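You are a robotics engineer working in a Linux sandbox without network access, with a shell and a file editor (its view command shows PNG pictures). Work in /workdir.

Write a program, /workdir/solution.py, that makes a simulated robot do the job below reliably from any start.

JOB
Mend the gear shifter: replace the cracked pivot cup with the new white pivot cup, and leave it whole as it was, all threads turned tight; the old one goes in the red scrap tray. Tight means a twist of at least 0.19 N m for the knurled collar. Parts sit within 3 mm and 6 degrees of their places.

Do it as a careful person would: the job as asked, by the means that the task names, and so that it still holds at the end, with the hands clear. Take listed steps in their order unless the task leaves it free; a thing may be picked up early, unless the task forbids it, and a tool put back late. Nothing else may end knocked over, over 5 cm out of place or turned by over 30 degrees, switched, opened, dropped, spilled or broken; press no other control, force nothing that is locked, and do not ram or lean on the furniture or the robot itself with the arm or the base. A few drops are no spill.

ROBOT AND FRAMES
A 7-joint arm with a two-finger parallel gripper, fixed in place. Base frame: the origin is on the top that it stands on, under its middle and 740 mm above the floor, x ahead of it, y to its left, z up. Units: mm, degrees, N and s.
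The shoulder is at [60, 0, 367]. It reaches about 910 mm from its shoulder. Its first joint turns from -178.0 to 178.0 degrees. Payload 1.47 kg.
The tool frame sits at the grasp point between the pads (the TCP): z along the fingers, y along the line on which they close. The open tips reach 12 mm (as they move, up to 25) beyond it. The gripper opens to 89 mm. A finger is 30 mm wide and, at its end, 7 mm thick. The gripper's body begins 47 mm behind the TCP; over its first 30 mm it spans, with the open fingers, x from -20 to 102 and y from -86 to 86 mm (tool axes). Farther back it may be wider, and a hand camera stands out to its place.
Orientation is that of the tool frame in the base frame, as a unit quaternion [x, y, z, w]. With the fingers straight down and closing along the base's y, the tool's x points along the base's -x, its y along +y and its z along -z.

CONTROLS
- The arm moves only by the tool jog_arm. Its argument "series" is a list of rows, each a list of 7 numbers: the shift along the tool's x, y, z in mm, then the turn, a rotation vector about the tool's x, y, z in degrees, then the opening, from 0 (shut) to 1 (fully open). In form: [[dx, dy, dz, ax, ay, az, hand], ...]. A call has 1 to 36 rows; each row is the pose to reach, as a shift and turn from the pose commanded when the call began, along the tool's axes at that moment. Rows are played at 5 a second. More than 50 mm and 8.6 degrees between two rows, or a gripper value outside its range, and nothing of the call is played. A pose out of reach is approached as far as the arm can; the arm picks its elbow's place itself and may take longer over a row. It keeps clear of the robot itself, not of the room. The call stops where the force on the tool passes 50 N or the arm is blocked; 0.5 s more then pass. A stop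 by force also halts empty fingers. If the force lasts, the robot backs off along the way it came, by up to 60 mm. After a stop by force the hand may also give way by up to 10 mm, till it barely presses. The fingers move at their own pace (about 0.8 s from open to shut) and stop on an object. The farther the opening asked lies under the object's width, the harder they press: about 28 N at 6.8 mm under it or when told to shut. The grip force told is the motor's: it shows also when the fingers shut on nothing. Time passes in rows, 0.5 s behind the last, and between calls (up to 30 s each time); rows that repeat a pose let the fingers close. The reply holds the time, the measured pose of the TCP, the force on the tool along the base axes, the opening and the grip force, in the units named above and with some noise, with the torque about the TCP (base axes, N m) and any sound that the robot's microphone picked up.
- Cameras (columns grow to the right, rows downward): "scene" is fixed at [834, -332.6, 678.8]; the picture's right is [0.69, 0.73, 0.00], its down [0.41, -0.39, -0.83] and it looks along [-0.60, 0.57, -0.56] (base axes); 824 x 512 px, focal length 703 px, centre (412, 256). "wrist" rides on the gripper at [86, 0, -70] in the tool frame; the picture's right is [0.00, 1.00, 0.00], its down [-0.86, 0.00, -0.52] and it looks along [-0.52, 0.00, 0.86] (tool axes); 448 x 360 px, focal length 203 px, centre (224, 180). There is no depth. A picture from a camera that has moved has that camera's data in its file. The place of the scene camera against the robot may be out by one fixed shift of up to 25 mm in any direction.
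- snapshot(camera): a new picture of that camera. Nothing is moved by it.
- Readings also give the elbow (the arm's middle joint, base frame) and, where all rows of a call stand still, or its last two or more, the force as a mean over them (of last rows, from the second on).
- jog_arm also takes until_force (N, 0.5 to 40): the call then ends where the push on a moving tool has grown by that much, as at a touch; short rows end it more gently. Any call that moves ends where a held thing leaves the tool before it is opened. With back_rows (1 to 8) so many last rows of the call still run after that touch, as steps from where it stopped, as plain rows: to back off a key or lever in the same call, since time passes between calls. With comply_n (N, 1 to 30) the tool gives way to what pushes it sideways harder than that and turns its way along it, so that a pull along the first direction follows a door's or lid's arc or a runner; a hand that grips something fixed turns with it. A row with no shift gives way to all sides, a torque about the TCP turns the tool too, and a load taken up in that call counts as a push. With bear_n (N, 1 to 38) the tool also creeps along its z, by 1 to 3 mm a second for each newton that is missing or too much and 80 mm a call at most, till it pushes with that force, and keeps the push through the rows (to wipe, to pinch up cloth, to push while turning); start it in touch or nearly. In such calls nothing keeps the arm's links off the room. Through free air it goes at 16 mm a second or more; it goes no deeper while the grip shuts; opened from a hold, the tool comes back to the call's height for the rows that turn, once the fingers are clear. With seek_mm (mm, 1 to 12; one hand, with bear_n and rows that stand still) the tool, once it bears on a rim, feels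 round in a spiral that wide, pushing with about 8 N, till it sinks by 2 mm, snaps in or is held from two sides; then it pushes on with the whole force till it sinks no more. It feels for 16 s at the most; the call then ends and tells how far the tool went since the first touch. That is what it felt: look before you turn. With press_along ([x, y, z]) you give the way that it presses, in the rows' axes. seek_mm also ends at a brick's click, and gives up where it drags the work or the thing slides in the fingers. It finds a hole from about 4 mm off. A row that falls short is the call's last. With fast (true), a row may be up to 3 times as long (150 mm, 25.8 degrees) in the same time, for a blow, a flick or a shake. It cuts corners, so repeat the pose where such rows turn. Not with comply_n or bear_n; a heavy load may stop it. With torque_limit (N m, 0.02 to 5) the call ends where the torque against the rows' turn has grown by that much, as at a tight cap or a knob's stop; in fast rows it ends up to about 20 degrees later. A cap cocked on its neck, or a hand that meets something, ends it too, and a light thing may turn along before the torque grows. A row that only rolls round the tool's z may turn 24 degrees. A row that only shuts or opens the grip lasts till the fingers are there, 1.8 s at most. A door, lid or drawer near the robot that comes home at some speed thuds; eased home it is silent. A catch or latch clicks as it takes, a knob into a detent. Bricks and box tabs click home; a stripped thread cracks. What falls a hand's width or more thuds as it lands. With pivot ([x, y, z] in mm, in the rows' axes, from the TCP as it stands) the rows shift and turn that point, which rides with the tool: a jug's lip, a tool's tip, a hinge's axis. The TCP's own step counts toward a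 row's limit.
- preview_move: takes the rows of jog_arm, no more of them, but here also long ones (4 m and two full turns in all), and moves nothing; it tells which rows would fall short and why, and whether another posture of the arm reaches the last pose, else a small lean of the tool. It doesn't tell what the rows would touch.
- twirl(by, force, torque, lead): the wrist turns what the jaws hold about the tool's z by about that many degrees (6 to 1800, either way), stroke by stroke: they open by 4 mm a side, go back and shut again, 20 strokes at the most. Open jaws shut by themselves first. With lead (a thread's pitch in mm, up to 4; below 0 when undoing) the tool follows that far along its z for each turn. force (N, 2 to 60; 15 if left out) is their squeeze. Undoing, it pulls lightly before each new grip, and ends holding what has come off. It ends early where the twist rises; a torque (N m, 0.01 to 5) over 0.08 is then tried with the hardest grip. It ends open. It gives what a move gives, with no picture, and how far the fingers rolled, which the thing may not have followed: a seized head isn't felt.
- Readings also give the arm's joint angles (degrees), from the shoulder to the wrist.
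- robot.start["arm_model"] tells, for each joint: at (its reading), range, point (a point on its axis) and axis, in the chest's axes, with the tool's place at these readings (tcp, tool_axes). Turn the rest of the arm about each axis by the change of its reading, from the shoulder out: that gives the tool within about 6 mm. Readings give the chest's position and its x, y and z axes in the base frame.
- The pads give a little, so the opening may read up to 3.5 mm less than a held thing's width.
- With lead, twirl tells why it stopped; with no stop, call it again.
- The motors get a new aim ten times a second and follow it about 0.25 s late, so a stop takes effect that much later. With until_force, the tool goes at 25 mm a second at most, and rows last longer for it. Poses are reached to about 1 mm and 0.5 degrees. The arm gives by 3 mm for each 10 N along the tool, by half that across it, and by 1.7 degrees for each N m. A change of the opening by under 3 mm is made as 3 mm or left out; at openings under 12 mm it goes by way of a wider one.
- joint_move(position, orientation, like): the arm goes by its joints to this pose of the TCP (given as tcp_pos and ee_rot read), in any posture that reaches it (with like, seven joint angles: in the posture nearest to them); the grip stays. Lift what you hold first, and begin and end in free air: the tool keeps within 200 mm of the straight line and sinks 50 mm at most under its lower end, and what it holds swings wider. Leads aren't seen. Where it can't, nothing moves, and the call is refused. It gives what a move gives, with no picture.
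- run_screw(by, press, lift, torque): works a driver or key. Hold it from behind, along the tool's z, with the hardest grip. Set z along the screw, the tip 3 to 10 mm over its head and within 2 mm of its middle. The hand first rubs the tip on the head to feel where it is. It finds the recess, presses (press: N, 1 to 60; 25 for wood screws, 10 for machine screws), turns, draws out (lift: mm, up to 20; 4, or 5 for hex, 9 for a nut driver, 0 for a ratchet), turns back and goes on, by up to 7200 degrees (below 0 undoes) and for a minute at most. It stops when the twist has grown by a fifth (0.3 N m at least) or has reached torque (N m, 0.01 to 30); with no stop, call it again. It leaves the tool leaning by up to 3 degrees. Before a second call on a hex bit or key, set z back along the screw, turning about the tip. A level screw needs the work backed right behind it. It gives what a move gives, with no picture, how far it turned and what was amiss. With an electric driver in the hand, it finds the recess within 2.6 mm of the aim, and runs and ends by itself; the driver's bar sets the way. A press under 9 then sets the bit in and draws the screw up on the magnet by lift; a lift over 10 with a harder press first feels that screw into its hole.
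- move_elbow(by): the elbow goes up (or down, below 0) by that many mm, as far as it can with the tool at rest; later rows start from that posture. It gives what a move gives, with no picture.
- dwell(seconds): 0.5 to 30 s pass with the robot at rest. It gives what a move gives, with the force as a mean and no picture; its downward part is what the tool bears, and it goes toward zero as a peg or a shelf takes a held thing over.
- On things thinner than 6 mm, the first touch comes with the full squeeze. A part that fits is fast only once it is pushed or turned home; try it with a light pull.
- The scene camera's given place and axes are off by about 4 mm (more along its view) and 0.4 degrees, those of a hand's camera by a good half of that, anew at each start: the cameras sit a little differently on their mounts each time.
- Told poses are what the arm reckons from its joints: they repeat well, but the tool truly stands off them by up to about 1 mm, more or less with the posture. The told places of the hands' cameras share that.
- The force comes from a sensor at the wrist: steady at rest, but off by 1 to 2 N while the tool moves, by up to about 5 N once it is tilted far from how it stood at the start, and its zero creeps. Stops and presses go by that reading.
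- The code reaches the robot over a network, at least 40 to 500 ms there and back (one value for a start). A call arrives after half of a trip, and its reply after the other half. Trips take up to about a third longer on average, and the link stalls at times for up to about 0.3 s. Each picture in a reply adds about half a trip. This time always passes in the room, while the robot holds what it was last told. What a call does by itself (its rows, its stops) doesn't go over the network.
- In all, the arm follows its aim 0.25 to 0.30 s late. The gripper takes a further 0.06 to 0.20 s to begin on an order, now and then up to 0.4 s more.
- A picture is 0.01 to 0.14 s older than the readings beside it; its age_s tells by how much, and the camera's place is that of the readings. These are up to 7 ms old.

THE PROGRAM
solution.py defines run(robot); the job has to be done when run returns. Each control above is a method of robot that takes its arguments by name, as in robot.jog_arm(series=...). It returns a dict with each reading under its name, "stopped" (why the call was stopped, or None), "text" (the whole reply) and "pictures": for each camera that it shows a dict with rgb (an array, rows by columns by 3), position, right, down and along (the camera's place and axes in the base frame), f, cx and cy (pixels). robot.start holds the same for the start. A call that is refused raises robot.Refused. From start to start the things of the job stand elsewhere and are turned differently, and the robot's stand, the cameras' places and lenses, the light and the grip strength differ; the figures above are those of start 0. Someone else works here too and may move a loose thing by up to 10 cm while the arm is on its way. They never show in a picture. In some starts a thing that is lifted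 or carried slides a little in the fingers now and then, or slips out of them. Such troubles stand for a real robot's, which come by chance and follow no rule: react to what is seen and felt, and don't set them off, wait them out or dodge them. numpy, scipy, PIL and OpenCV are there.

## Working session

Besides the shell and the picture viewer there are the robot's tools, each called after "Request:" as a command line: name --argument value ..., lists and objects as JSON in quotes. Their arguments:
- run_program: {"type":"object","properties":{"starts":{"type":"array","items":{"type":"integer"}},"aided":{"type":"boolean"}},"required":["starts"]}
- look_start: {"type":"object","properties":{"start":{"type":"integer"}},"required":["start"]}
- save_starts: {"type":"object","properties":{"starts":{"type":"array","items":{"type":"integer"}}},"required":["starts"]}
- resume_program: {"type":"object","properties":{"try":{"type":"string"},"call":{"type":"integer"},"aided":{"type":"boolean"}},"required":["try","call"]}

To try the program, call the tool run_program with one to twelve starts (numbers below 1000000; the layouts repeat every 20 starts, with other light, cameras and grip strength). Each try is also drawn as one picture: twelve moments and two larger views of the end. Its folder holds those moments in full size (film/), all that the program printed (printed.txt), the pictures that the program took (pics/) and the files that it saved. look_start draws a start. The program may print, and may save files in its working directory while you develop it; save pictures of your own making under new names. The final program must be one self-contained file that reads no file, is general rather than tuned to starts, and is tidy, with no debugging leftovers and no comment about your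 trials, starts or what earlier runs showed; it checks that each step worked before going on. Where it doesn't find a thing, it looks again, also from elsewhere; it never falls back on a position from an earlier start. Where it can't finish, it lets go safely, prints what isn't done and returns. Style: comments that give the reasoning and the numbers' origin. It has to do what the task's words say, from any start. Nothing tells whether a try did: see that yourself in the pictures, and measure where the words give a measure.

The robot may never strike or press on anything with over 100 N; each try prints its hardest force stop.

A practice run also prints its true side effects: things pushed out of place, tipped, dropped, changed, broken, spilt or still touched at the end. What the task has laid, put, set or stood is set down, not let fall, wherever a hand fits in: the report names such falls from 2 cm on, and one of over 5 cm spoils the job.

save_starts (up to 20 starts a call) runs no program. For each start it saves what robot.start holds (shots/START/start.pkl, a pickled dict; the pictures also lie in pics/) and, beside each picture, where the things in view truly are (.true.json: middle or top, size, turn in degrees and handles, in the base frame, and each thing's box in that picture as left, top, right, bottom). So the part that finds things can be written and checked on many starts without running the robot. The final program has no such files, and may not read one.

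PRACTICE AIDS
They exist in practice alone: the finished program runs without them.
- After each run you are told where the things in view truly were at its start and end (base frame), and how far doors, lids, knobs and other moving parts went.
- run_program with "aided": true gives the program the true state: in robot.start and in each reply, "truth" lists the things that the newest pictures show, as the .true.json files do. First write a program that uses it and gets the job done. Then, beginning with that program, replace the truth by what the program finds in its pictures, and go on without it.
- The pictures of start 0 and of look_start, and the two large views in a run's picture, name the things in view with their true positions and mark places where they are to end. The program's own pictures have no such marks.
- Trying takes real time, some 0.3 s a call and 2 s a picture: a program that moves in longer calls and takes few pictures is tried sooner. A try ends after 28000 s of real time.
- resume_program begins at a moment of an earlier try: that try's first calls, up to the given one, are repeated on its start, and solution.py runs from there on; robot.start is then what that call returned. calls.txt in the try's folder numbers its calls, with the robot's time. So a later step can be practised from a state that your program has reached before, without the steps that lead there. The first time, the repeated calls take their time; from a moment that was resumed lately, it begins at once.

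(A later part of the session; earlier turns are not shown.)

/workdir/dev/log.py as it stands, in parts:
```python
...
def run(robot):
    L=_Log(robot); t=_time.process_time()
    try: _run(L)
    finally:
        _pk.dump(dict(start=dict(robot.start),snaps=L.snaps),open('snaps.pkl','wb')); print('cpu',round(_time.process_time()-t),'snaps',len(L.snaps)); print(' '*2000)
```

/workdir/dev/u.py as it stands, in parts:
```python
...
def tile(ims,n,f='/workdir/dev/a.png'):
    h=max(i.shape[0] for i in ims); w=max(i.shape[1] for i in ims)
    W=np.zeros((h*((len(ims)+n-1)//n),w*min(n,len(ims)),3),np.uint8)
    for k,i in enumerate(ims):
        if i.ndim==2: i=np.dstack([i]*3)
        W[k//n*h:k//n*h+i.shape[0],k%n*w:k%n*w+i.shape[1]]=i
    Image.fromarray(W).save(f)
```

Request:
run_program --starts '[15,14,4]' --aided true

```text
start 15: the program crashed; ended at 20 s after 19 calls; force stops 0; side effects: none; picture: runs/008_start15/film.png
truly, at the start (base frame, mm): white pivot cup middle [267.0, 133.0, 15.0], turned -78.0 degrees; shift lever middle [254.0, 410.0, 102.0], turned -135.0 degrees; rubber dust boot middle [254.0, 410.0, 121.0], turned -135.0 degrees; knurled collar middle [254.0, 410.0, 94.0], turned -135.0 degrees; scrap top [672.0, 446.0, 4.0], turned -135.0 degrees; lever holder middle [78.0, 205.0, 20.0], turned -135.0 degrees
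truly, at the end (base frame, mm): white pivot cup middle [267.0, 133.0, 15.0], turned -78.0 degrees; shift lever middle [254.0, 410.0, 102.0], turned -135.0 degrees; rubber dust boot middle [254.0, 410.0, 121.0], turned -135.0 degrees; knurled collar middle [254.0, 410.0, 94.0], turned -135.0 degrees; scrap top [672.0, 446.0, 4.0], turned -135.0 degrees
nap 8 wrist
cpu 0 snaps 9
                                                                                                                                                                                                                                                                                                                                                                                                                                                                                                                                                                                                                                                                                                                                                                                                                                                                                                                                                                                                                                                                                                                                                                                                                                                                                                                                                                                                                                                                                                                                                                                                                                                                                                                                                                                                                                                                                                                                                                                                                                                                                
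Traceback (most recent call last):
  File "solution.py", line 488, in run
    try: _run(L)
         ~~~~^^^
  File "solution.py", line 375, in run
    L=T['leaflet']; LA=about_z(L['yaw']); Lc=at_height(L['centre'],0)
      ~^^^^^^^^^^^
KeyError: 'leaflet'

start 14: the program crashed; ended at 47 s after 27 calls; force stops 0; side effects: none; picture: runs/008_start14/film.png
truly, at the start (base frame, mm): white pivot cup middle [739.0, -33.0, 15.0], turned 51.0 degrees; shift lever middle [262.0, -134.0, 102.0], turned -45.0 degrees; rubber dust boot middle [262.0, -134.0, 121.0], turned -45.0 degrees; knurled collar middle [262.0, -134.0, 94.0], turned -45.0 degrees; scrap top [226.0, 283.0, 4.0], turned -45.0 degrees; leaflet middle [493.0, 88.0, 133.0], turned -42.0 degrees
truly, at the end (base frame, mm): white pivot cup middle [739.0, -33.0, 15.0], turned 51.0 degrees; shift lever middle [262.0, -134.0, 102.0], turned -45.0 degrees; rubber dust boot middle [262.0, -134.0, 121.0], turned -45.0 degrees; knurled collar middle [262.0, -134.0, 94.0], turned -45.0 degrees; scrap top [226.0, 283.0, 4.0], turned -45.0 degrees; red scrap tray middle [226.0, 283.0, 15.0], turned -45.0 degrees
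                                                                                                                                                                                                                                                                                                                                                                                                                                                                                                                                                                                                                                                                                                                                                                                                                                                                                                                                                                                                                                                                                                                                                                                                                                                                                                                                                                                                                                                                                                                                                                                                                                                                                                                                                                                                                                                                                                                                          
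Traceback (most recent call last):
  File "solution.py", line 488, in run
    try: _run(L)
         ~~~~^^^
  File "solution.py", line 384, in run
    H=at_height(C('lever holder'),0); obs['lever holder']=box(H+[0,0,20],[35,35,20],yaw)
                ~^^^^^^^^^^^^^^^^
  File "solution.py", line 333, in <lambda>
    C=lambda n: np.array(T[n]['centre'],float)
                         ~^^^
KeyError: 'lever holder'

start 4: the program crashed; ended at 517 s after 344 calls; force stops 0; side effects: sh boot is still touched; picture: runs/008_start4/film.png
truly, at the start (base frame, mm): white pivot cup middle [205.0, -513.0, 15.0], turned 29.0 degrees; shift lever middle [-10.0, -380.0, 102.0], turned -90.0 degrees; rubber dust boot middle [-10.0, -380.0, 121.0], turned -90.0 degrees; knurled collar middle [-10.0, -380.0, 94.0], turned -90.0 degrees; scrap top [260.0, -60.0, 4.0], turned -90.0 degrees; leaflet middle [366.0, -404.0, 133.0], turned -93.0 degrees; lever holder middle [10.0, -650.0, 20.0], turned -90.0 degrees
truly, at the end (base frame, mm): shift lever middle [-10.0, -380.0, 102.0], turned -90.0 degrees; rubber dust boot middle [170.0, -380.0, 21.0], turned -64.0 degrees; knurled collar middle [-10.0, -380.0, 94.0], turned -22.0 degrees; cracked pivot cup middle [272.0, -82.0, 19.0], turned -12.0 degrees; scrap top [260.0, -60.0, 4.0], turned -90.0 degrees; leaflet middle [366.0, -404.0, 133.0], turned -93.0 degrees; lever holder middle [10.0, -650.0, 20.0], turned -90.0 degrees; red scrap tray middle [260.0, -60.0, 15.0], turned -90.0 degrees
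                                                                                                                                                                                                                                                                                                                                                                                                                                                                                                                                                                                                                                                                                                                                                                                                                                                                                                                                                                                                                                                                                                                                                                                                                                                                                                                                                                                                                                                                                                                                                                                                                                                                                                                                                                                                                                                                                                                                                                                                            
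Traceback (most recent call last):
  File "solution.py", line 488, in run
    try: _run(L)
         ~~~~^^^
  File "solution.py", line 453, in run
    pick('rubber dust boot',26,57,42); arm.to_height(100); snap()
    ~~~~^^^^^^^^^^^^^^^^^^^^^^^^^^^^^
  File "solution.py", line 414, in pick
    raise Failed(name)
<run_path>.Failed: rubber dust boot
```

```bash
cd /workdir; cut -c1-210 runs/008_start15/printed.txt | head -32 | sed 's/ *$//'; echo; grep -n "choose\|stopped\|reach\|T rubber\|REFUSED" runs/008_start4/printed.txt | cut -c1-230;  tail -42 runs/008_start4/printed.txt | head -22| cut -c1-180 | sed 's/ *$//'
```

```text
#1 snap 0 scene
      T white pivot cup [267.0, 133.0, 15.0] -78.0 0 [0.0, 29.0]
      T shift lever [254.0, 410.0, 102.0] -135.0 0 [37.0, 166.0]
      T rubber dust boot [254.0, 410.0, 121.0] -135.0 0 [100.0, 142.0]
      T knurled collar [254.0, 410.0, 94.0] -135.0 0 [76.0, 112.0]
      T lever holder [78.0, 205.0, 20.0] -135.0 0 [0.0, 40.0]
#2 jog_a  t 1.5 [160.1, 399.5, 419.8] yaw -0.0 lean -0.1 0.0 F [0.2, -0.4, -0.4] Tz 0.0 w 88.7 0.0 q [69, -13, 6, 116, 1, 78, -105]
#3 snap 1 scene
#4 jog_a  t 2.9 [159.9, 399.5, 480.0] yaw 0.1 lean -0.1 -0.0 F [0.3, -0.1, -0.5] Tz -0.01 w 88.7 0.1 q [69, -12, 6, 105, 1, 87, -105]
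#5 jog_a  t 4.6 [254.6, 409.5, 479.9] yaw 34.6 lean -0.1 0.2 F [0.1, -0.5, -0.2] Tz -0.01 w 88.7 0.1 q [66, -4, -1, 96, 0, 88, -150]
ik [  65.   -4.   -0.   96.    0.   88. -150.]
#6 joint  t 5.5 [254.6, 409.5, 480.0] yaw 34.6 lean 0.0 0.3 F [-0.1, -0.5, -0.3] Tz 0.0 w 88.7 0.0 q [66, -4, -1, 96, 0, 88, -150]
#7 snap 2 scene
#8 jog_a  t 6.7 [254.5, 409.5, 479.9] yaw 34.6 lean 0.0 0.3 F [-0.08, -0.37, -0.31] Tz -0.01 w 88.7 0.1 q [66, -4, -1, 96, 0, 88, -150]
#9 snap 3 wrist
#10 jog_a  t 9.2 [254.3, 409.7, 479.6] yaw -25.5 lean 0.1 0.1 F [0.1, -0.4, -0.7] Tz 0.0 w 88.7 0.0 q [63, -4, 2, 96, 0, 88, -90]
#11 snap 4 wrist
#12 jog_a  t 11.7 [254.0, 410.0, 480.5] yaw -85.5 lean 0.2 0.1 F [0.3, -0.5, -0.3] Tz 0.0 w 88.7 0.0 q [60, -4, 5, 96, 0, 88, -30]
#13 snap 5 wrist
#14 jog_a  t 14.3 [254.3, 409.9, 480.0] yaw -145.4 lean 0.4 -0.0 F [0.3, -0.6, -0.1] Tz 0.0 w 88.7 0.0 q [57, -4, 8, 96, 1, 88, 30]
#15 snap 6 wrist
#16 jog_a  t 16.8 [253.4, 410.1, 479.7] yaw 154.6 lean -0.1 0.0 F [0.4, -0.4, -0.2] Tz -0.01 w 88.7 0.1 q [54, -4, 10, 96, 1, 88, 90]
#17 snap 7 wrist
#18 jog_a  t 19.3 [254.3, 409.6, 480.0] yaw 94.6 lean -0.2 -0.0 F [0.1, -0.3, -0.2] Tz 0.0 w 88.7 0.1 q [51, -4, 13, 96, 1, 88, 149]
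#19 snap 8 wrist
cpu 0 snaps 9

Traceback (most recent call last):

4:      T rubber dust boot [-10.0, -380.0, 121.0] -90.0 0 [100.0, 142.0]
28:choose [ 274. -614.  320.] (11.0, np.float64(68.16784089652913), 0, 20)
35:choose [ 315. -157.  320.] (35.0, np.float64(76.31320794324796), 0, 0)
64:      T rubber dust boot [-10.0, -380.0, 210.0] -90.0 0 [189.0, 231.0]
65:choose [ 170. -380.   26.] (35.0, np.float64(43.97612206627863), 0, 0)
71:      T rubber dust boot [170.0, -380.0, 81.0] -63.0 0 [60.0, 102.0]
73:#55 jog_a {'until_force': 3} t 93.2 [169.7, -379.7, 25.8] yaw 106.3 lean 0.0 0.0 F [-0.2, -0.2, 0.5] Tz 0.01 w 56.8 27.8 q [-78, 29, 3, 142, -8, 10, 6] stopped in row 9: the force on the tool changed by as much as was asked; th
76:      T rubber dust boot [170.0, -380.0, 21.0] -63.0 0 [0.0, 42.0]
96:#75 jog_a {'until_force': 5} t 120.5 [-9.8, -380.1, 124.3] yaw -130.5 lean -0.1 -0.2 F [-0.1, 0.1, -0.1] Tz 0.02 w 49.6 27.5 q [-120, 9, 19, 146, -7, 25, -145] stopped in row 3: the force on the tool changed by as much as was a
108:#87 jog_a {'until_force': 5} t 139.7 [-10.1, -380.5, 125.8] yaw -130.6 lean 0.1 0.2 F [-0.3, 0.0, -0.3] Tz 0.03 w 50.0 27.7 q [-118, 9, 16, 146, -6, 26, -146] stopped in row 4: the force on the tool changed by as much as was a
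120:#99 jog_a {'until_force': 5} t 159.0 [-9.8, -379.8, 126.7] yaw -130.6 lean -0.1 -0.0 F [0.0, -0.1, 0.1] Tz 0.04 w 50.0 27.8 q [-116, 8, 15, 147, -5, 25, -146] stopped in row 3: the force on the tool changed by as much as was a
132:#111 jog_a {'until_force': 5} t 177.9 [-9.8, -380.1, 128.2] yaw -130.6 lean 0.1 0.2 F [-0.3, 0.1, 0.0] Tz 0.03 w 49.6 27.7 q [-115, 8, 14, 146, -4, 26, -147] stopped in row 4: the force on the tool changed by as much as was as
151:choose [-100. -560.   47.] (35.0, np.float64(39.95156232426045), 0, 0)
161:#134 jog_a {'until_force': 3} t 216.0 [-100.1, -560.5, 47.0] yaw 73.9 lean 0.1 0.1 F [0.1, -0.3, -0.1] Tz 0.01 w 50.0 27.7 q [-106, 46, 0, 99, 0, 35, 0] stopped in row 9: the force on the tool changed by as much as was asked; 
182:choose [  10. -650.  109.] (35.0, np.float64(44.16666666666667), 0, 0)
194:#157 jog_a {'until_force': 5} t 248.8 [10.1, -651.0, 108.5] yaw 85.4 lean 0.2 0.2 F [0.0, 0.4, 0.0] Tz 0.01 w 11.6 28.1 q [-94, 51, 0, 78, 1, 51, 0] stopped in row 19: the force on the tool changed by as much as was asked; the
215:choose [272. -82.  49.] (35.0, np.float64(46.91044186497629), 0, 0)
224:#180 jog_a {'until_force': 3} t 282.1 [272.6, -82.6, 49.8] yaw 158.6 lean -0.1 0.2 F [-0.1, -0.1, -0.3] Tz 0.01 w 29.6 28.6 q [-20, 11, -1, 175, -2, -6, 2] stopped in row 9: the force on the tool changed by as much as was aske
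232:choose [ 205. -513.   44.] (29.0, np.float64(38.6176544075678), 90, 0)
258:#206 jog_a {'until_force': 5} t 317.1 [-10.1, -380.4, 109.4] yaw 79.3 lean -0.2 0.0 F [0.2, 0.1, 0.3] Tz 0.01 w 29.9 27.4 q [-98, 11, -2, 146, 0, 22, 0] stopped in row 18: the force on the tool changed by as much as was asked;
267:choose [  10. -650.  109.] (35.0, np.float64(43.99333333333334), 0, 0)
290:#229 jog_a {'until_force': 5} t 351.3 [-9.9, -380.4, 142.3] yaw 79.8 lean 0.0 0.2 F [-0.1, 0.0, 0.2] Tz 0.0 w 11.6 27.4 q [-98, 5, -2, 146, 0, 28, -1] stopped in row 28: the force on the tool changed by as much as was asked; t
301:choose [-100. -560.   47.] (35.0, np.float64(35.880054519183545), 0, 0)
326:#255 jog_a {'until_force': 5} t 387.0 [-10.3, -380.8, 129.2] yaw -130.6 lean -0.1 -0.0 F [-0.1, 0.0, 0.3] Tz 0.02 w 49.6 27.7 q [-84, 8, -16, 146, 5, 26, -154] stopped in row 29: the force on the tool changed by as much as was
372:#300 jog_a {'torque_limit': 0.3} t 460.8 [-11.0, -380.3, 122.3] yaw -15.3 lean 0.0 0.1 F [-1.3, 0.1, 1.2] Tz -0.27 w 49.6 27.7 q [-50, 14, -48, 146, 23, 27, 78] stopped in row 7: the torque grew by the amount asked; the comman
382:choose [ 170. -380.   26.] (35.0, np.float64(41.666041528872896), 0, 0)
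393:choose [ 170. -380.   26.] (35.0, np.float64(41.666041528872896), 0, 0)
399:      T rubber dust boot [170.0, -380.0, 112.0] -64.0 0 [90.0, 133.0]
402:      T rubber dust boot [170.0, -380.0, 71.0] -64.0 0 [50.0, 92.0]
403:#324 jog_a {'until_force': 4} t 494.6 [170.2, -380.4, 26.6] yaw 106.3 lean -0.0 0.2 F [0.0, -0.5, 0.3] Tz 0.02 w 48.3 23.3 q [-73, 29, -1, 142, 2, 9, -2] stopped in row 11: the force on the tool changed by as much as was asked
405:      T rubber dust boot [170.0, -380.0, 21.0] -64.0 0 [0.0, 42.0]
407:choose [ 170. -380.   26.] (35.0, np.float64(41.666041528872896), 0, 0)
413:      T rubber dust boot [170.0, -380.0, 111.0] -64.0 0 [90.0, 132.0]
416:      T rubber dust boot [170.0, -380.0, 72.0] -64.0 0 [51.0, 93.0]
417:#333 jog_a {'until_force': 4} t 505.2 [169.8, -380.1, 26.6] yaw 106.3 lean -0.0 0.2 F [-0.2, 0.0, 0.5] Tz 0.0 w 48.3 24.6 q [-74, 29, 0, 142, 0, 9, 0] stopped in row 11: the force on the tool changed by as much as was asked; t
419:      T rubber dust boot [170.0, -380.0, 21.0] -64.0 0 [0.0, 42.0]
421:choose [ 170. -380.   26.] (35.0, np.float64(41.666041528872896), 0, 0)
427:      T rubber dust boot [170.0, -379.0, 111.0] -64.0 0 [90.0, 132.0]
430:      T rubber dust boot [170.0, -379.0, 72.0] -64.0 0 [51.0, 93.0]
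433:      T rubber dust boot [170.0, -380.0, 21.0] -64.0 0 [0.0, 42.0]
#328 jog_a  t 498.9 [170.2, -379.8, 116.8] yaw 106.3 lean -0.0 0.2 F [-0.22, -0.33, -0.45] Tz 0.0 w 48.3 23.9 q [-71, 11, -2, 145, 1, 24, -1]
ik [-74.  11.   0. 145.   0.  24.   0.]
#329 joint  t 499.9 [170.2, -379.8, 116.8] yaw 106.3 lean -0.0 0.2 F [-0.3, -0.4, -0.5] Tz 0.01 w 48.3 24.4 q [-71, 11, -2, 145, 1, 24, -1]
#330 snap 78 wrist
      T rubber dust boot [170.0, -380.0, 111.0] -64.0 0 [90.0, 132.0]
#331 jog_a  t 501.4 [170.1, -380.0, 77.1] yaw 106.3 lean -0.0 0.2 F [0.0, -0.7, -0.3] Tz 0.0 w 48.3 23.2 q [-74, 19, 0, 144, 0, 17, 0]
#332 snap 79 wrist
      T rubber dust boot [170.0, -380.0, 72.0] -64.0 0 [51.0, 93.0]
#333 jog_a {'until_force': 4} t 505.2 [169.8, -380.1, 26.6] yaw 106.3 lean -0.0 0.2 F [-0.2, 0.0, 0.5] Tz 0.0 w 48.3 24.6 q [-74, 29, 0, 142, 0, 9, 0] stopped in row 11: the force
#334 snap 80 wrist
      T rubber dust boot [170.0, -380.0, 21.0] -64.0 0 [0.0, 42.0]
#335 jog_a  t 506.8 [169.8, -380.1, 26.6] yaw 106.3 lean -0.0 0.2 F [-0.23, 0.06, 0.22] Tz 0.01 w 48.3 23.3 q [-74, 29, 0, 142, 0, 9, 0]
choose [ 170. -380.   26.] (35.0, np.float64(41.666041528872896), 0, 0)
#336 jog_a  t 508.5 [169.6, -379.3, 116.6] yaw 106.3 lean -0.0 0.2 F [0.0, -0.3, -0.3] Tz 0.0 w 48.3 24.3 q [-73, 11, -1, 145, 0, 24, 0]
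#337 jog_a  t 509.5 [170.0, -379.6, 116.5] yaw 106.3 lean -0.0 0.2 F [-0.02, -0.07, -0.41] Tz 0.01 w 48.3 24.1 q [-73, 11, -1, 145, 0, 24, 0]
ik [-74.  11.   0. 145.   0.  24.   0.]
#338 joint  t 510.5 [170.0, -379.6, 116.6] yaw 106.3 lean -0.0 0.2 F [0.1, 0.0, -0.3] Tz 0.01 w 48.3 23.2 q [-73, 11, -1, 145, 0, 24, 0]
#339 snap 81 wrist
      T rubber dust boot [170.0, -379.0, 111.0] -64.0 0 [90.0, 132.0]
#340 jog_a  t 512.0 [170.0, -379.5, 77.5] yaw 106.3 lean -0.0 0.2 F [0.2, 0.1, -0.5] Tz 0.01 w 48.3 23.5 q [-73, 19, -1, 144, 1, 17, -1]
#341 snap 82 wrist
      T rubber dust boot [170.0, -379.0, 72.0] -64.0 0 [51.0, 93.0]
```

```bash
cd /workdir; f=runs/008_start4/printed.txt; (sed -n '90,101p;136,157p' $f; sed -n '327,392p' $f | grep -v "w 6[12]" ) | grep -v snap| cut -c1-150 | sed 's/ *$//'
```

```text
#69 jog_a  t 110.2 [-10.1, -380.0, 122.8] yaw -70.7 lean 0.0 0.0 F [-0.2, 0.2, -0.3] Tz 0.01 w 72.8 0.2 q [-84, 9, -16, 146, 6, 25, 146]
#70 jog_a  t 112.4 [-10.2, -380.3, 123.0] yaw -70.5 lean 0.0 0.0 F [-0.18, 0.07, -0.02] Tz 0.01 w 49.6 28.0 q [-84, 9, -16, 146, 6, 25, 146]
#71 jog_a  t 114.7 [-10.3, -381.0, 123.5] yaw 69.8 lean 0.0 0.2 F [-1.8, -2.3, -0.4] Tz -0.02 w 49.6 28.1 q [-96, 9, -4, 146, 1, 24, 9]
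#72 jog_a  t 116.8 [-9.7, -380.2, 124.2] yaw -150.3 lean -0.1 -0.1 F [-0.2, -0.7, 0.2] Tz 0.02 w 49.6 28.0 q [-118, 9, 17, 146, -6, 25, -126]
#73 jog_a  t 117.8 [-9.8, -380.1, 124.3] yaw -130.5 lean -0.1 -0.2 F [-0.5, -0.1, 0.4] Tz 0.02 w 49.6 27.7 q [-120, 9, 19, 146, -7, 25, -145]
#74 dwell {'seconds': 0.5} t 119.1 [-9.8, -380.1, 124.3] yaw -130.5 lean -0.1 -0.2 F [-0.39, 0.08, 0.21] Tz 0.05 w 49.6 27.3 q [-120, 9, 19, 146, -7,
#75 jog_a {'until_force': 5} t 120.5 [-9.8, -380.1, 124.3] yaw -130.5 lean -0.1 -0.2 F [-0.1, 0.1, -0.1] Tz 0.02 w 49.6 27.5 q [-120, 9, 19, 146, -7,
#76 dwell {'seconds': 0.5} t 121.8 [-9.8, -380.1, 124.3] yaw -130.5 lean -0.1 -0.2 F [-0.13, -0.04, -0.13] Tz 0.03 w 49.6 27.8 q [-120, 9, 19, 146, -7
#77 jog_a  t 122.7 [-9.8, -380.1, 124.3] yaw -130.5 lean -0.1 -0.2 F [-0.16, -0.11, -0.07] Tz 0.03 w 49.6 27.3 q [-120, 9, 19, 146, -7, 25, -145]
#78 jog_a  t 124.1 [-9.8, -380.1, 124.3] yaw -130.5 lean -0.1 -0.2 F [-0.07, -0.06, -0.09] Tz 0.01 w 61.9 0.1 q [-120, 9, 19, 146, -7, 25, -145]
#79 jog_a  t 126.3 [-10.2, -379.9, 124.3] yaw 89.6 lean 0.1 0.1 F [0.2, -0.1, -0.1] Tz 0.01 w 61.9 0.0 q [-103, 9, 2, 147, -1, 25, -10]
#80 jog_a  t 128.5 [-10.6, -379.6, 124.5] yaw -50.6 lean 0.0 0.0 F [0.1, -0.6, -0.4] Tz 0.0 w 61.9 0.0 q [-86, 9, -14, 146, 5, 25, 126]
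#115 jog_a  t 184.1 [-10.6, -380.1, 128.1] yaw 79.3 lean 0.2 -0.1 F [0.0, -0.2, 0.0] Tz 0.0 w 61.9 0.0 q [-94, 8, -7, 146, 3, 26, -2]
#116 jog_a  t 186.3 [-10.3, -380.3, 128.1] yaw -52.0 lean -0.1 -0.2 F [0.1, -0.2, 0.0] Tz -0.01 w 61.9 0.1 q [-80, 8, -20, 146, 7, 26, 126]
#117 jog_a  t 187.4 [-9.7, -380.4, 127.8] yaw -70.3 lean -0.1 -0.2 F [0.3, -0.1, -0.1] Tz 0.0 w 61.9 0.1 q [-82, 8, -18, 146, 6, 26, 145]
#118 jog_a  t 189.5 [-9.9, -380.6, 127.9] yaw -70.5 lean 0.0 -0.2 F [-0.05, -0.33, 0.03] Tz 0.0 w 50.0 27.9 q [-82, 8, -18, 146, 6, 26, 145]
#119 jog_a  t 191.7 [-10.1, -380.7, 128.4] yaw 69.6 lean 0.0 0.0 F [-1.6, -2.5, -0.2] Tz -0.04 w 50.0 27.4 q [-92, 8, -8, 146, 2, 26, 8]
#120 jog_a  t 193.9 [-9.8, -380.3, 128.9] yaw -150.3 lean -0.1 -0.1 F [-0.7, -0.7, 0.3] Tz 0.0 w 50.0 27.6 q [-108, 8, 8, 146, -2, 26, -128]
#121 jog_a  t 194.8 [-9.8, -380.4, 128.9] yaw -130.6 lean -0.1 -0.0 F [-0.3, -0.4, 0.2] Tz -0.01 w 50.0 28.0 q [-110, 8, 9, 146, -3, 26, -148]
#122 dwell {'seconds': 0.5} t 196.1 [-9.8, -380.4, 128.9] yaw -130.6 lean -0.1 -0.0 F [-0.19, -0.12, 0.04] Tz 0.0 w 50.0 28.5 q [-110, 8, 9, 146, -3,
#123 jog_a {'until_force': 5} t 198.5 [-9.8, -379.9, 137.7] yaw -130.5 lean -0.1 -0.0 F [0.1, -0.1, -0.8] Tz 0.0 w 50.0 27.4 q [-110, 6, 9, 146, -2, 2
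      T knurled collar [-10.0, -379.0, 109.0] -31.0 0 [90.0, 127.0]
#125 jog_a  t 201.8 [-9.9, -379.7, 220.5] yaw -130.6 lean -0.1 -0.0 F [-0.1, -0.2, -0.6] Tz 0.0 w 50.0 27.7 q [-108, -7, 8, 143, 1, 43, -151]
      T knurled collar [-10.0, -380.0, 192.0] -31.0 0 [173.0, 210.0]
      T cracked pivot cup [-10.0, -380.0, 81.0] -90.0 0 [66.0, 95.0]
choose [-100. -560.   47.] (35.0, np.float64(39.95156232426045), 0, 0)
#127 jog_a  t 203.5 [-10.0, -379.4, 245.5] yaw -130.6 lean -0.1 -0.0 F [-0.2, 0.1, -0.7] Tz 0.0 w 50.0 27.4 q [-114, -10, 14, 142, 3, 48, -152]
#128 jog_a  t 208.1 [-94.2, -551.5, 245.3] yaw 82.0 lean 0.2 -0.1 F [0.1, -0.1, -1.0] Tz 0.0 w 50.0 27.9 q [-108, 24, 2, 99, -1, 57, -7]
#129 jog_a  t 209.0 [-100.2, -559.1, 245.0] yaw 74.3 lean 0.2 -0.0 F [0.3, -0.2, -0.6] Tz 0.0 w 50.0 28.0 q [-108, 26, 3, 96, -1, 58, 0]
ik [-106.   26.   -0.   96.    0.   58.    0.]
#130 joint  t 210.1 [-100.4, -560.1, 245.0] yaw 74.4 lean 0.2 -0.0 F [0.0, -0.1, -0.7] Tz 0.01 w 50.0 28.0 q [-108, 26, 3, 96, -1, 58, 0]
#131 jog_a  t 211.8 [-100.1, -560.3, 107.3] yaw 73.9 lean 0.1 0.1 F [0.4, -0.2, -0.7] Tz 0.01 w 50.0 28.1 q [-107, 39, 1, 101, -1, 41, 1]
#256 dwell {'seconds': 0.5} t 388.2 [-10.2, -380.8, 129.2] yaw -130.6 lean -0.2 -0.2 F [-1.14, -1.6, -0.76] Tz 0.03 w 49.6 28.1 q [-83, 8, -16, 146, 5
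      T knurled collar [-10.0, -380.0, 100.0] -32.0 0 [82.0, 118.0]
#258 jog_a  t 389.5 [-10.2, -380.8, 129.2] yaw -130.6 lean -0.0 -0.3 F [-1.8, -1.5, 1.9] Tz 0.01 w 49.6 27.8 q [-83, 8, -16, 146, 5, 26, -154]
#259 jog_a {'torque_limit': 0.3} t 391.7 [-10.0, -380.5, 128.5] yaw 89.5 lean -0.0 -0.2 F [-0.7, 0.6, 3.5] Tz 0.05 w 49.6 28.2 q [-64, 10, -35, 146, 1
#260 jog_a {'torque_limit': 0.3} t 393.9 [-9.8, -380.8, 128.0] yaw -50.4 lean 0.0 -0.3 F [0.8, -1.2, 3.2] Tz 0.02 w 49.6 28.2 q [-42, 15, -56, 145, 27
#261 jog_a {'torque_limit': 0.3} t 394.9 [-9.9, -380.8, 127.9] yaw -70.5 lean 0.1 -0.3 F [0.6, -1.3, 3.4] Tz 0.03 w 49.6 27.6 q [-37, 17, -59, 145, 31
#262 dwell {'seconds': 0.5} t 396.1 [-9.9, -380.7, 127.9] yaw -70.5 lean 0.1 -0.3 F [0.79, -1.1, 3.64] Tz 0.04 w 49.6 27.5 q [-37, 17, -59, 145, 31, 2
#267 jog_a  t 406.0 [-9.7, -380.3, 126.6] yaw -130.5 lean -0.1 -0.0 F [-0.1, -0.09, 0.15] Tz 0.01 w 49.6 27.0 q [-82, 9, -17, 146, 6, 26, -154]
#268 jog_a  t 407.0 [-9.7, -380.3, 126.6] yaw -130.5 lean 0.0 0.0 F [-0.12, -0.11, 0.16] Tz 0.02 w 49.6 27.1 q [-82, 9, -17, 146, 6, 26, -154]
#269 jog_a {'torque_limit': 0.3} t 409.2 [-10.0, -381.1, 125.9] yaw 89.4 lean 0.0 0.2 F [0.5, -3.7, -0.2] Tz 0.06 w 49.6 27.6 q [-66, 10, -33, 146, 13
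#270 jog_a {'torque_limit': 0.3} t 411.4 [-10.2, -379.9, 125.5] yaw -50.6 lean 0.1 -0.0 F [0.3, -1.4, -0.1] Tz 0.0 w 49.6 27.6 q [-40, 16, -56, 145, 2
#271 jog_a {'torque_limit': 0.3} t 412.4 [-10.1, -379.8, 125.4] yaw -70.5 lean 0.0 0.0 F [0.7, -0.8, -0.1] Tz 0.01 w 49.6 27.4 q [-38, 18, -59, 145, 3
#272 dwell {'seconds': 0.5} t 413.6 [-10.1, -379.8, 125.4] yaw -70.4 lean 0.0 0.0 F [0.56, -0.19, 0.06] Tz -0.03 w 49.6 27.5 q [-38, 18, -59, 145, 32,
#277 jog_a  t 422.7 [-10.0, -380.6, 126.2] yaw -130.3 lean 0.2 -0.1 F [0.31, 0.57, 1.84] Tz 0.0 w 50.0 27.6 q [-83, 9, -16, 146, 6, 26, -154]
#278 jog_a  t 423.7 [-10.0, -380.6, 126.2] yaw -130.3 lean 0.2 -0.1 F [0.32, 0.98, 2.8] Tz 0.01 w 50.0 27.2 q [-83, 9, -16, 146, 6, 26, -154]
#279 jog_a {'torque_limit': 0.3} t 425.9 [-10.3, -380.7, 125.7] yaw 89.6 lean 0.2 0.2 F [-1.9, -1.7, 2.2] Tz -0.02 w 50.0 28.1 q [-67, 10, -32, 146, 1
#280 jog_a {'torque_limit': 0.3} t 428.1 [-10.0, -380.4, 124.8] yaw -50.6 lean 0.2 -0.1 F [-0.9, -1.2, 1.1] Tz 0.04 w 50.0 28.0 q [-41, 16, -56, 145,
#281 jog_a {'torque_limit': 0.3} t 429.1 [-9.9, -380.4, 124.7] yaw -70.4 lean 0.1 -0.1 F [-0.2, 0.5, 3.7] Tz 0.04 w 50.0 27.8 q [-38, 18, -58, 145, 32
#282 dwell {'seconds': 0.5} t 430.3 [-9.9, -380.4, 124.7] yaw -70.4 lean 0.1 -0.1 F [-0.13, 0.28, 3.75] Tz 0.03 w 50.0 28.0 q [-38, 18, -58, 145, 32,
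#287 jog_a  t 439.2 [-9.6, -380.4, 124.4] yaw -130.6 lean 0.2 -0.1 F [0.12, -0.1, -0.02] Tz 0.01 w 49.6 28.0 q [-84, 9, -16, 146, 5, 25, -154]
#288 jog_a  t 440.1 [-9.6, -380.4, 124.4] yaw -130.6 lean 0.2 -0.1 F [0.05, -0.06, 0.03] Tz 0.0 w 49.6 27.4 q [-84, 9, -16, 146, 5, 25, -154]
#289 jog_a {'torque_limit': 0.3} t 442.3 [-10.0, -380.9, 123.6] yaw 89.4 lean 0.2 0.1 F [-0.7, -2.6, -0.1] Tz -0.01 w 49.6 27.4 q [-66, 10, -32, 146,
#290 jog_a {'torque_limit': 0.3} t 444.5 [-10.1, -380.1, 123.0] yaw -50.4 lean 0.3 0.0 F [0.3, -1.0, -0.3] Tz 0.05 w 49.6 28.1 q [-42, 16, -54, 145, 2
#291 jog_a {'torque_limit': 0.3} t 445.5 [-10.0, -380.1, 122.9] yaw -70.5 lean 0.2 -0.1 F [-0.1, -0.4, -0.2] Tz -0.02 w 49.6 27.7 q [-38, 18, -58, 145
#292 dwell {'seconds': 0.5} t 446.7 [-10.0, -380.1, 122.9] yaw -70.4 lean 0.1 -0.1 F [0.06, -0.23, -0.08] Tz -0.03 w 49.6 27.9 q [-38, 18, -58, 145, 3
#297 jog_a  t 455.6 [-9.7, -380.0, 122.9] yaw -130.3 lean 0.0 -0.1 F [-0.1, -0.08, 0.07] Tz 0.01 w 49.6 27.9 q [-85, 9, -15, 146, 6, 25, -154]
#298 jog_a  t 456.6 [-9.7, -380.0, 122.9] yaw -130.3 lean 0.0 -0.1 F [-0.09, -0.13, 0.1] Tz 0.02 w 49.6 27.3 q [-85, 9, -15, 146, 6, 25, -154]
#299 jog_a {'torque_limit': 0.3} t 458.7 [-10.0, -381.1, 122.3] yaw 89.2 lean 0.1 0.1 F [1.3, -3.5, -0.2] Tz 0.05 w 49.6 27.9 q [-67, 11, -32, 146, 14
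#300 jog_a {'torque_limit': 0.3} t 460.8 [-11.0, -380.3, 122.3] yaw -15.3 lean 0.0 0.1 F [-1.3, 0.1, 1.2] Tz -0.27 w 49.6 27.7 q [-50, 14, -48, 146, 2
#301 dwell {'seconds': 0.5} t 462.1 [-11.0, -380.3, 122.3] yaw -15.2 lean 0.0 0.1 F [-2.45, 0.89, 1.05] Tz -0.26 w 49.6 27.8 q [-50, 14, -48, 146, 23,
#302 dwell {'seconds': 0.5} t 463.3 [-11.0, -380.3, 122.3] yaw -15.2 lean 0.1 0.2 F [-2.48, 1.0, 1.1] Tz -0.25 w 49.6 28.0 q [-50, 14, -48, 146, 23, 2
      T knurled collar [-10.0, -380.0, 94.0] -22.0 0 [76.0, 112.0]
#304 jog_a  t 465.3 [-10.3, -381.0, 122.2] yaw -14.6 lean 0.1 0.2 F [-0.65, 0.01, 0.1] Tz 0.0 w 70.0 0.0 q [-50, 14, -48, 146, 23, 27, 77]
#305 jog_a  t 466.6 [-10.0, -380.4, 165.0] yaw -14.6 lean 0.2 0.1 F [-0.3, -0.2, -0.3] Tz 0.0 w 70.0 0.1 q [-41, 3, -58, 146, 5, 32, 91]
#307 jog_a  t 468.2 [-10.2, -380.2, 214.7] yaw -14.6 lean 0.1 0.2 F [-0.6, 0.2, -0.2] Tz 0.0 w 70.0 0.2 q [-43, -10, -57, 143, -13, 43, 104]
#308 jog_a  t 469.6 [-10.3, -380.0, 214.2] yaw -14.6 lean 0.1 0.2 F [-0.1, -0.11, -0.25] Tz 0.01 w 83.3 0.1 q [-43, -10, -57, 143, -13, 43, 104]
choose [ 170. -380.   26.] (35.0, np.float64(41.666041528872896), 0, 0)
#309 jog_a  t 474.2 [171.1, -376.9, 214.3] yaw 107.1 lean 0.1 0.1 F [0.1, -0.1, -0.2] Tz 0.01 w 83.3 0.0 q [-8, -10, -65, 142, -14, 43, 10]
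ik [-74.  -4.   0. 142.   0.  42.   0.]
#310 joint  t 476.4 [169.6, -379.9, 214.7] yaw 106.3 lean -0.0 0.2 F [-0.2, -0.1, -0.1] Tz 0.01 w 83.3 0.0 q [-72, -4, -2, 142, 0, 42, 0]
#311 jog_a  t 478.0 [170.2, -380.0, 116.7] yaw 106.3 lean 0.0 0.0 F [0.2, -0.2, 0.0] Tz 0.0 w 83.3 0.0 q [-71, 11, -2, 145, 1, 24, -1]
#313 jog_a  t 479.6 [170.0, -380.2, 77.0] yaw 106.3 lean -0.0 0.2 F [-0.1, 0.0, -0.4] Tz 0.0 w 83.3 0.0 q [-74, 19, 0, 144, 0, 17, 0]
#315 jog_a {'until_force': 4} t 482.9 [169.8, -380.2, 26.2] yaw 106.3 lean -0.0 0.2 F [-0.2, -0.1, -0.2] Tz 0.01 w 83.3 0.1 q [-74, 29, 0, 142, 0, 9,
#317 jog_a  t 485.4 [169.8, -380.0, 26.7] yaw 106.3 lean -0.0 0.2 F [-0.07, -0.05, 0.45] Tz 0.01 w 48.3 23.6 q [-74, 29, 0, 142, 0, 9, 0]
```

```bash
cd /workdir/dev; sed -i "s/; print(' '\*2000)//" log.py; cat >> u.py <<'E'
def snaps(run):
    return pickle.load(open(glob.glob(f'/workdir/runs/{run}/snaps.pkl')[0],'rb'))
E
cat > v.py <<'E'
from u import *
import sys
ims=[]; n=4; k=1
for a in sys.argv[1:]:
    if a[0]=='n': n=int(a[1:]); continue
    if a[0]=='k': k=float(a[1:]); continue
    run,ids=a.split(':'); D=snaps(run)['snaps']
    for i in ids.split(','):
        for j in (range(int(i.split('..')[0]),int(i.split('..')[1])+1) if '..' in i else [int(i)]):
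            im=D[j]['pic']['rgb']; kk=k*448/im.shape[1]; im=cv2.resize(im,None,fx=kk,fy=kk,interpolation=cv2.INTER_AREA if kk<1 else cv2.INTER_CUBIC)
            cv2.putText(im,str(j),(3,14),0,0.5,(0,255,0)); ims.append(im)
tile(ims,n)
E
python3 v.py n4 k0.9 008_start15:3..8 008_start14:3..10 008_start4:77,78
```

```text
(no output)
```

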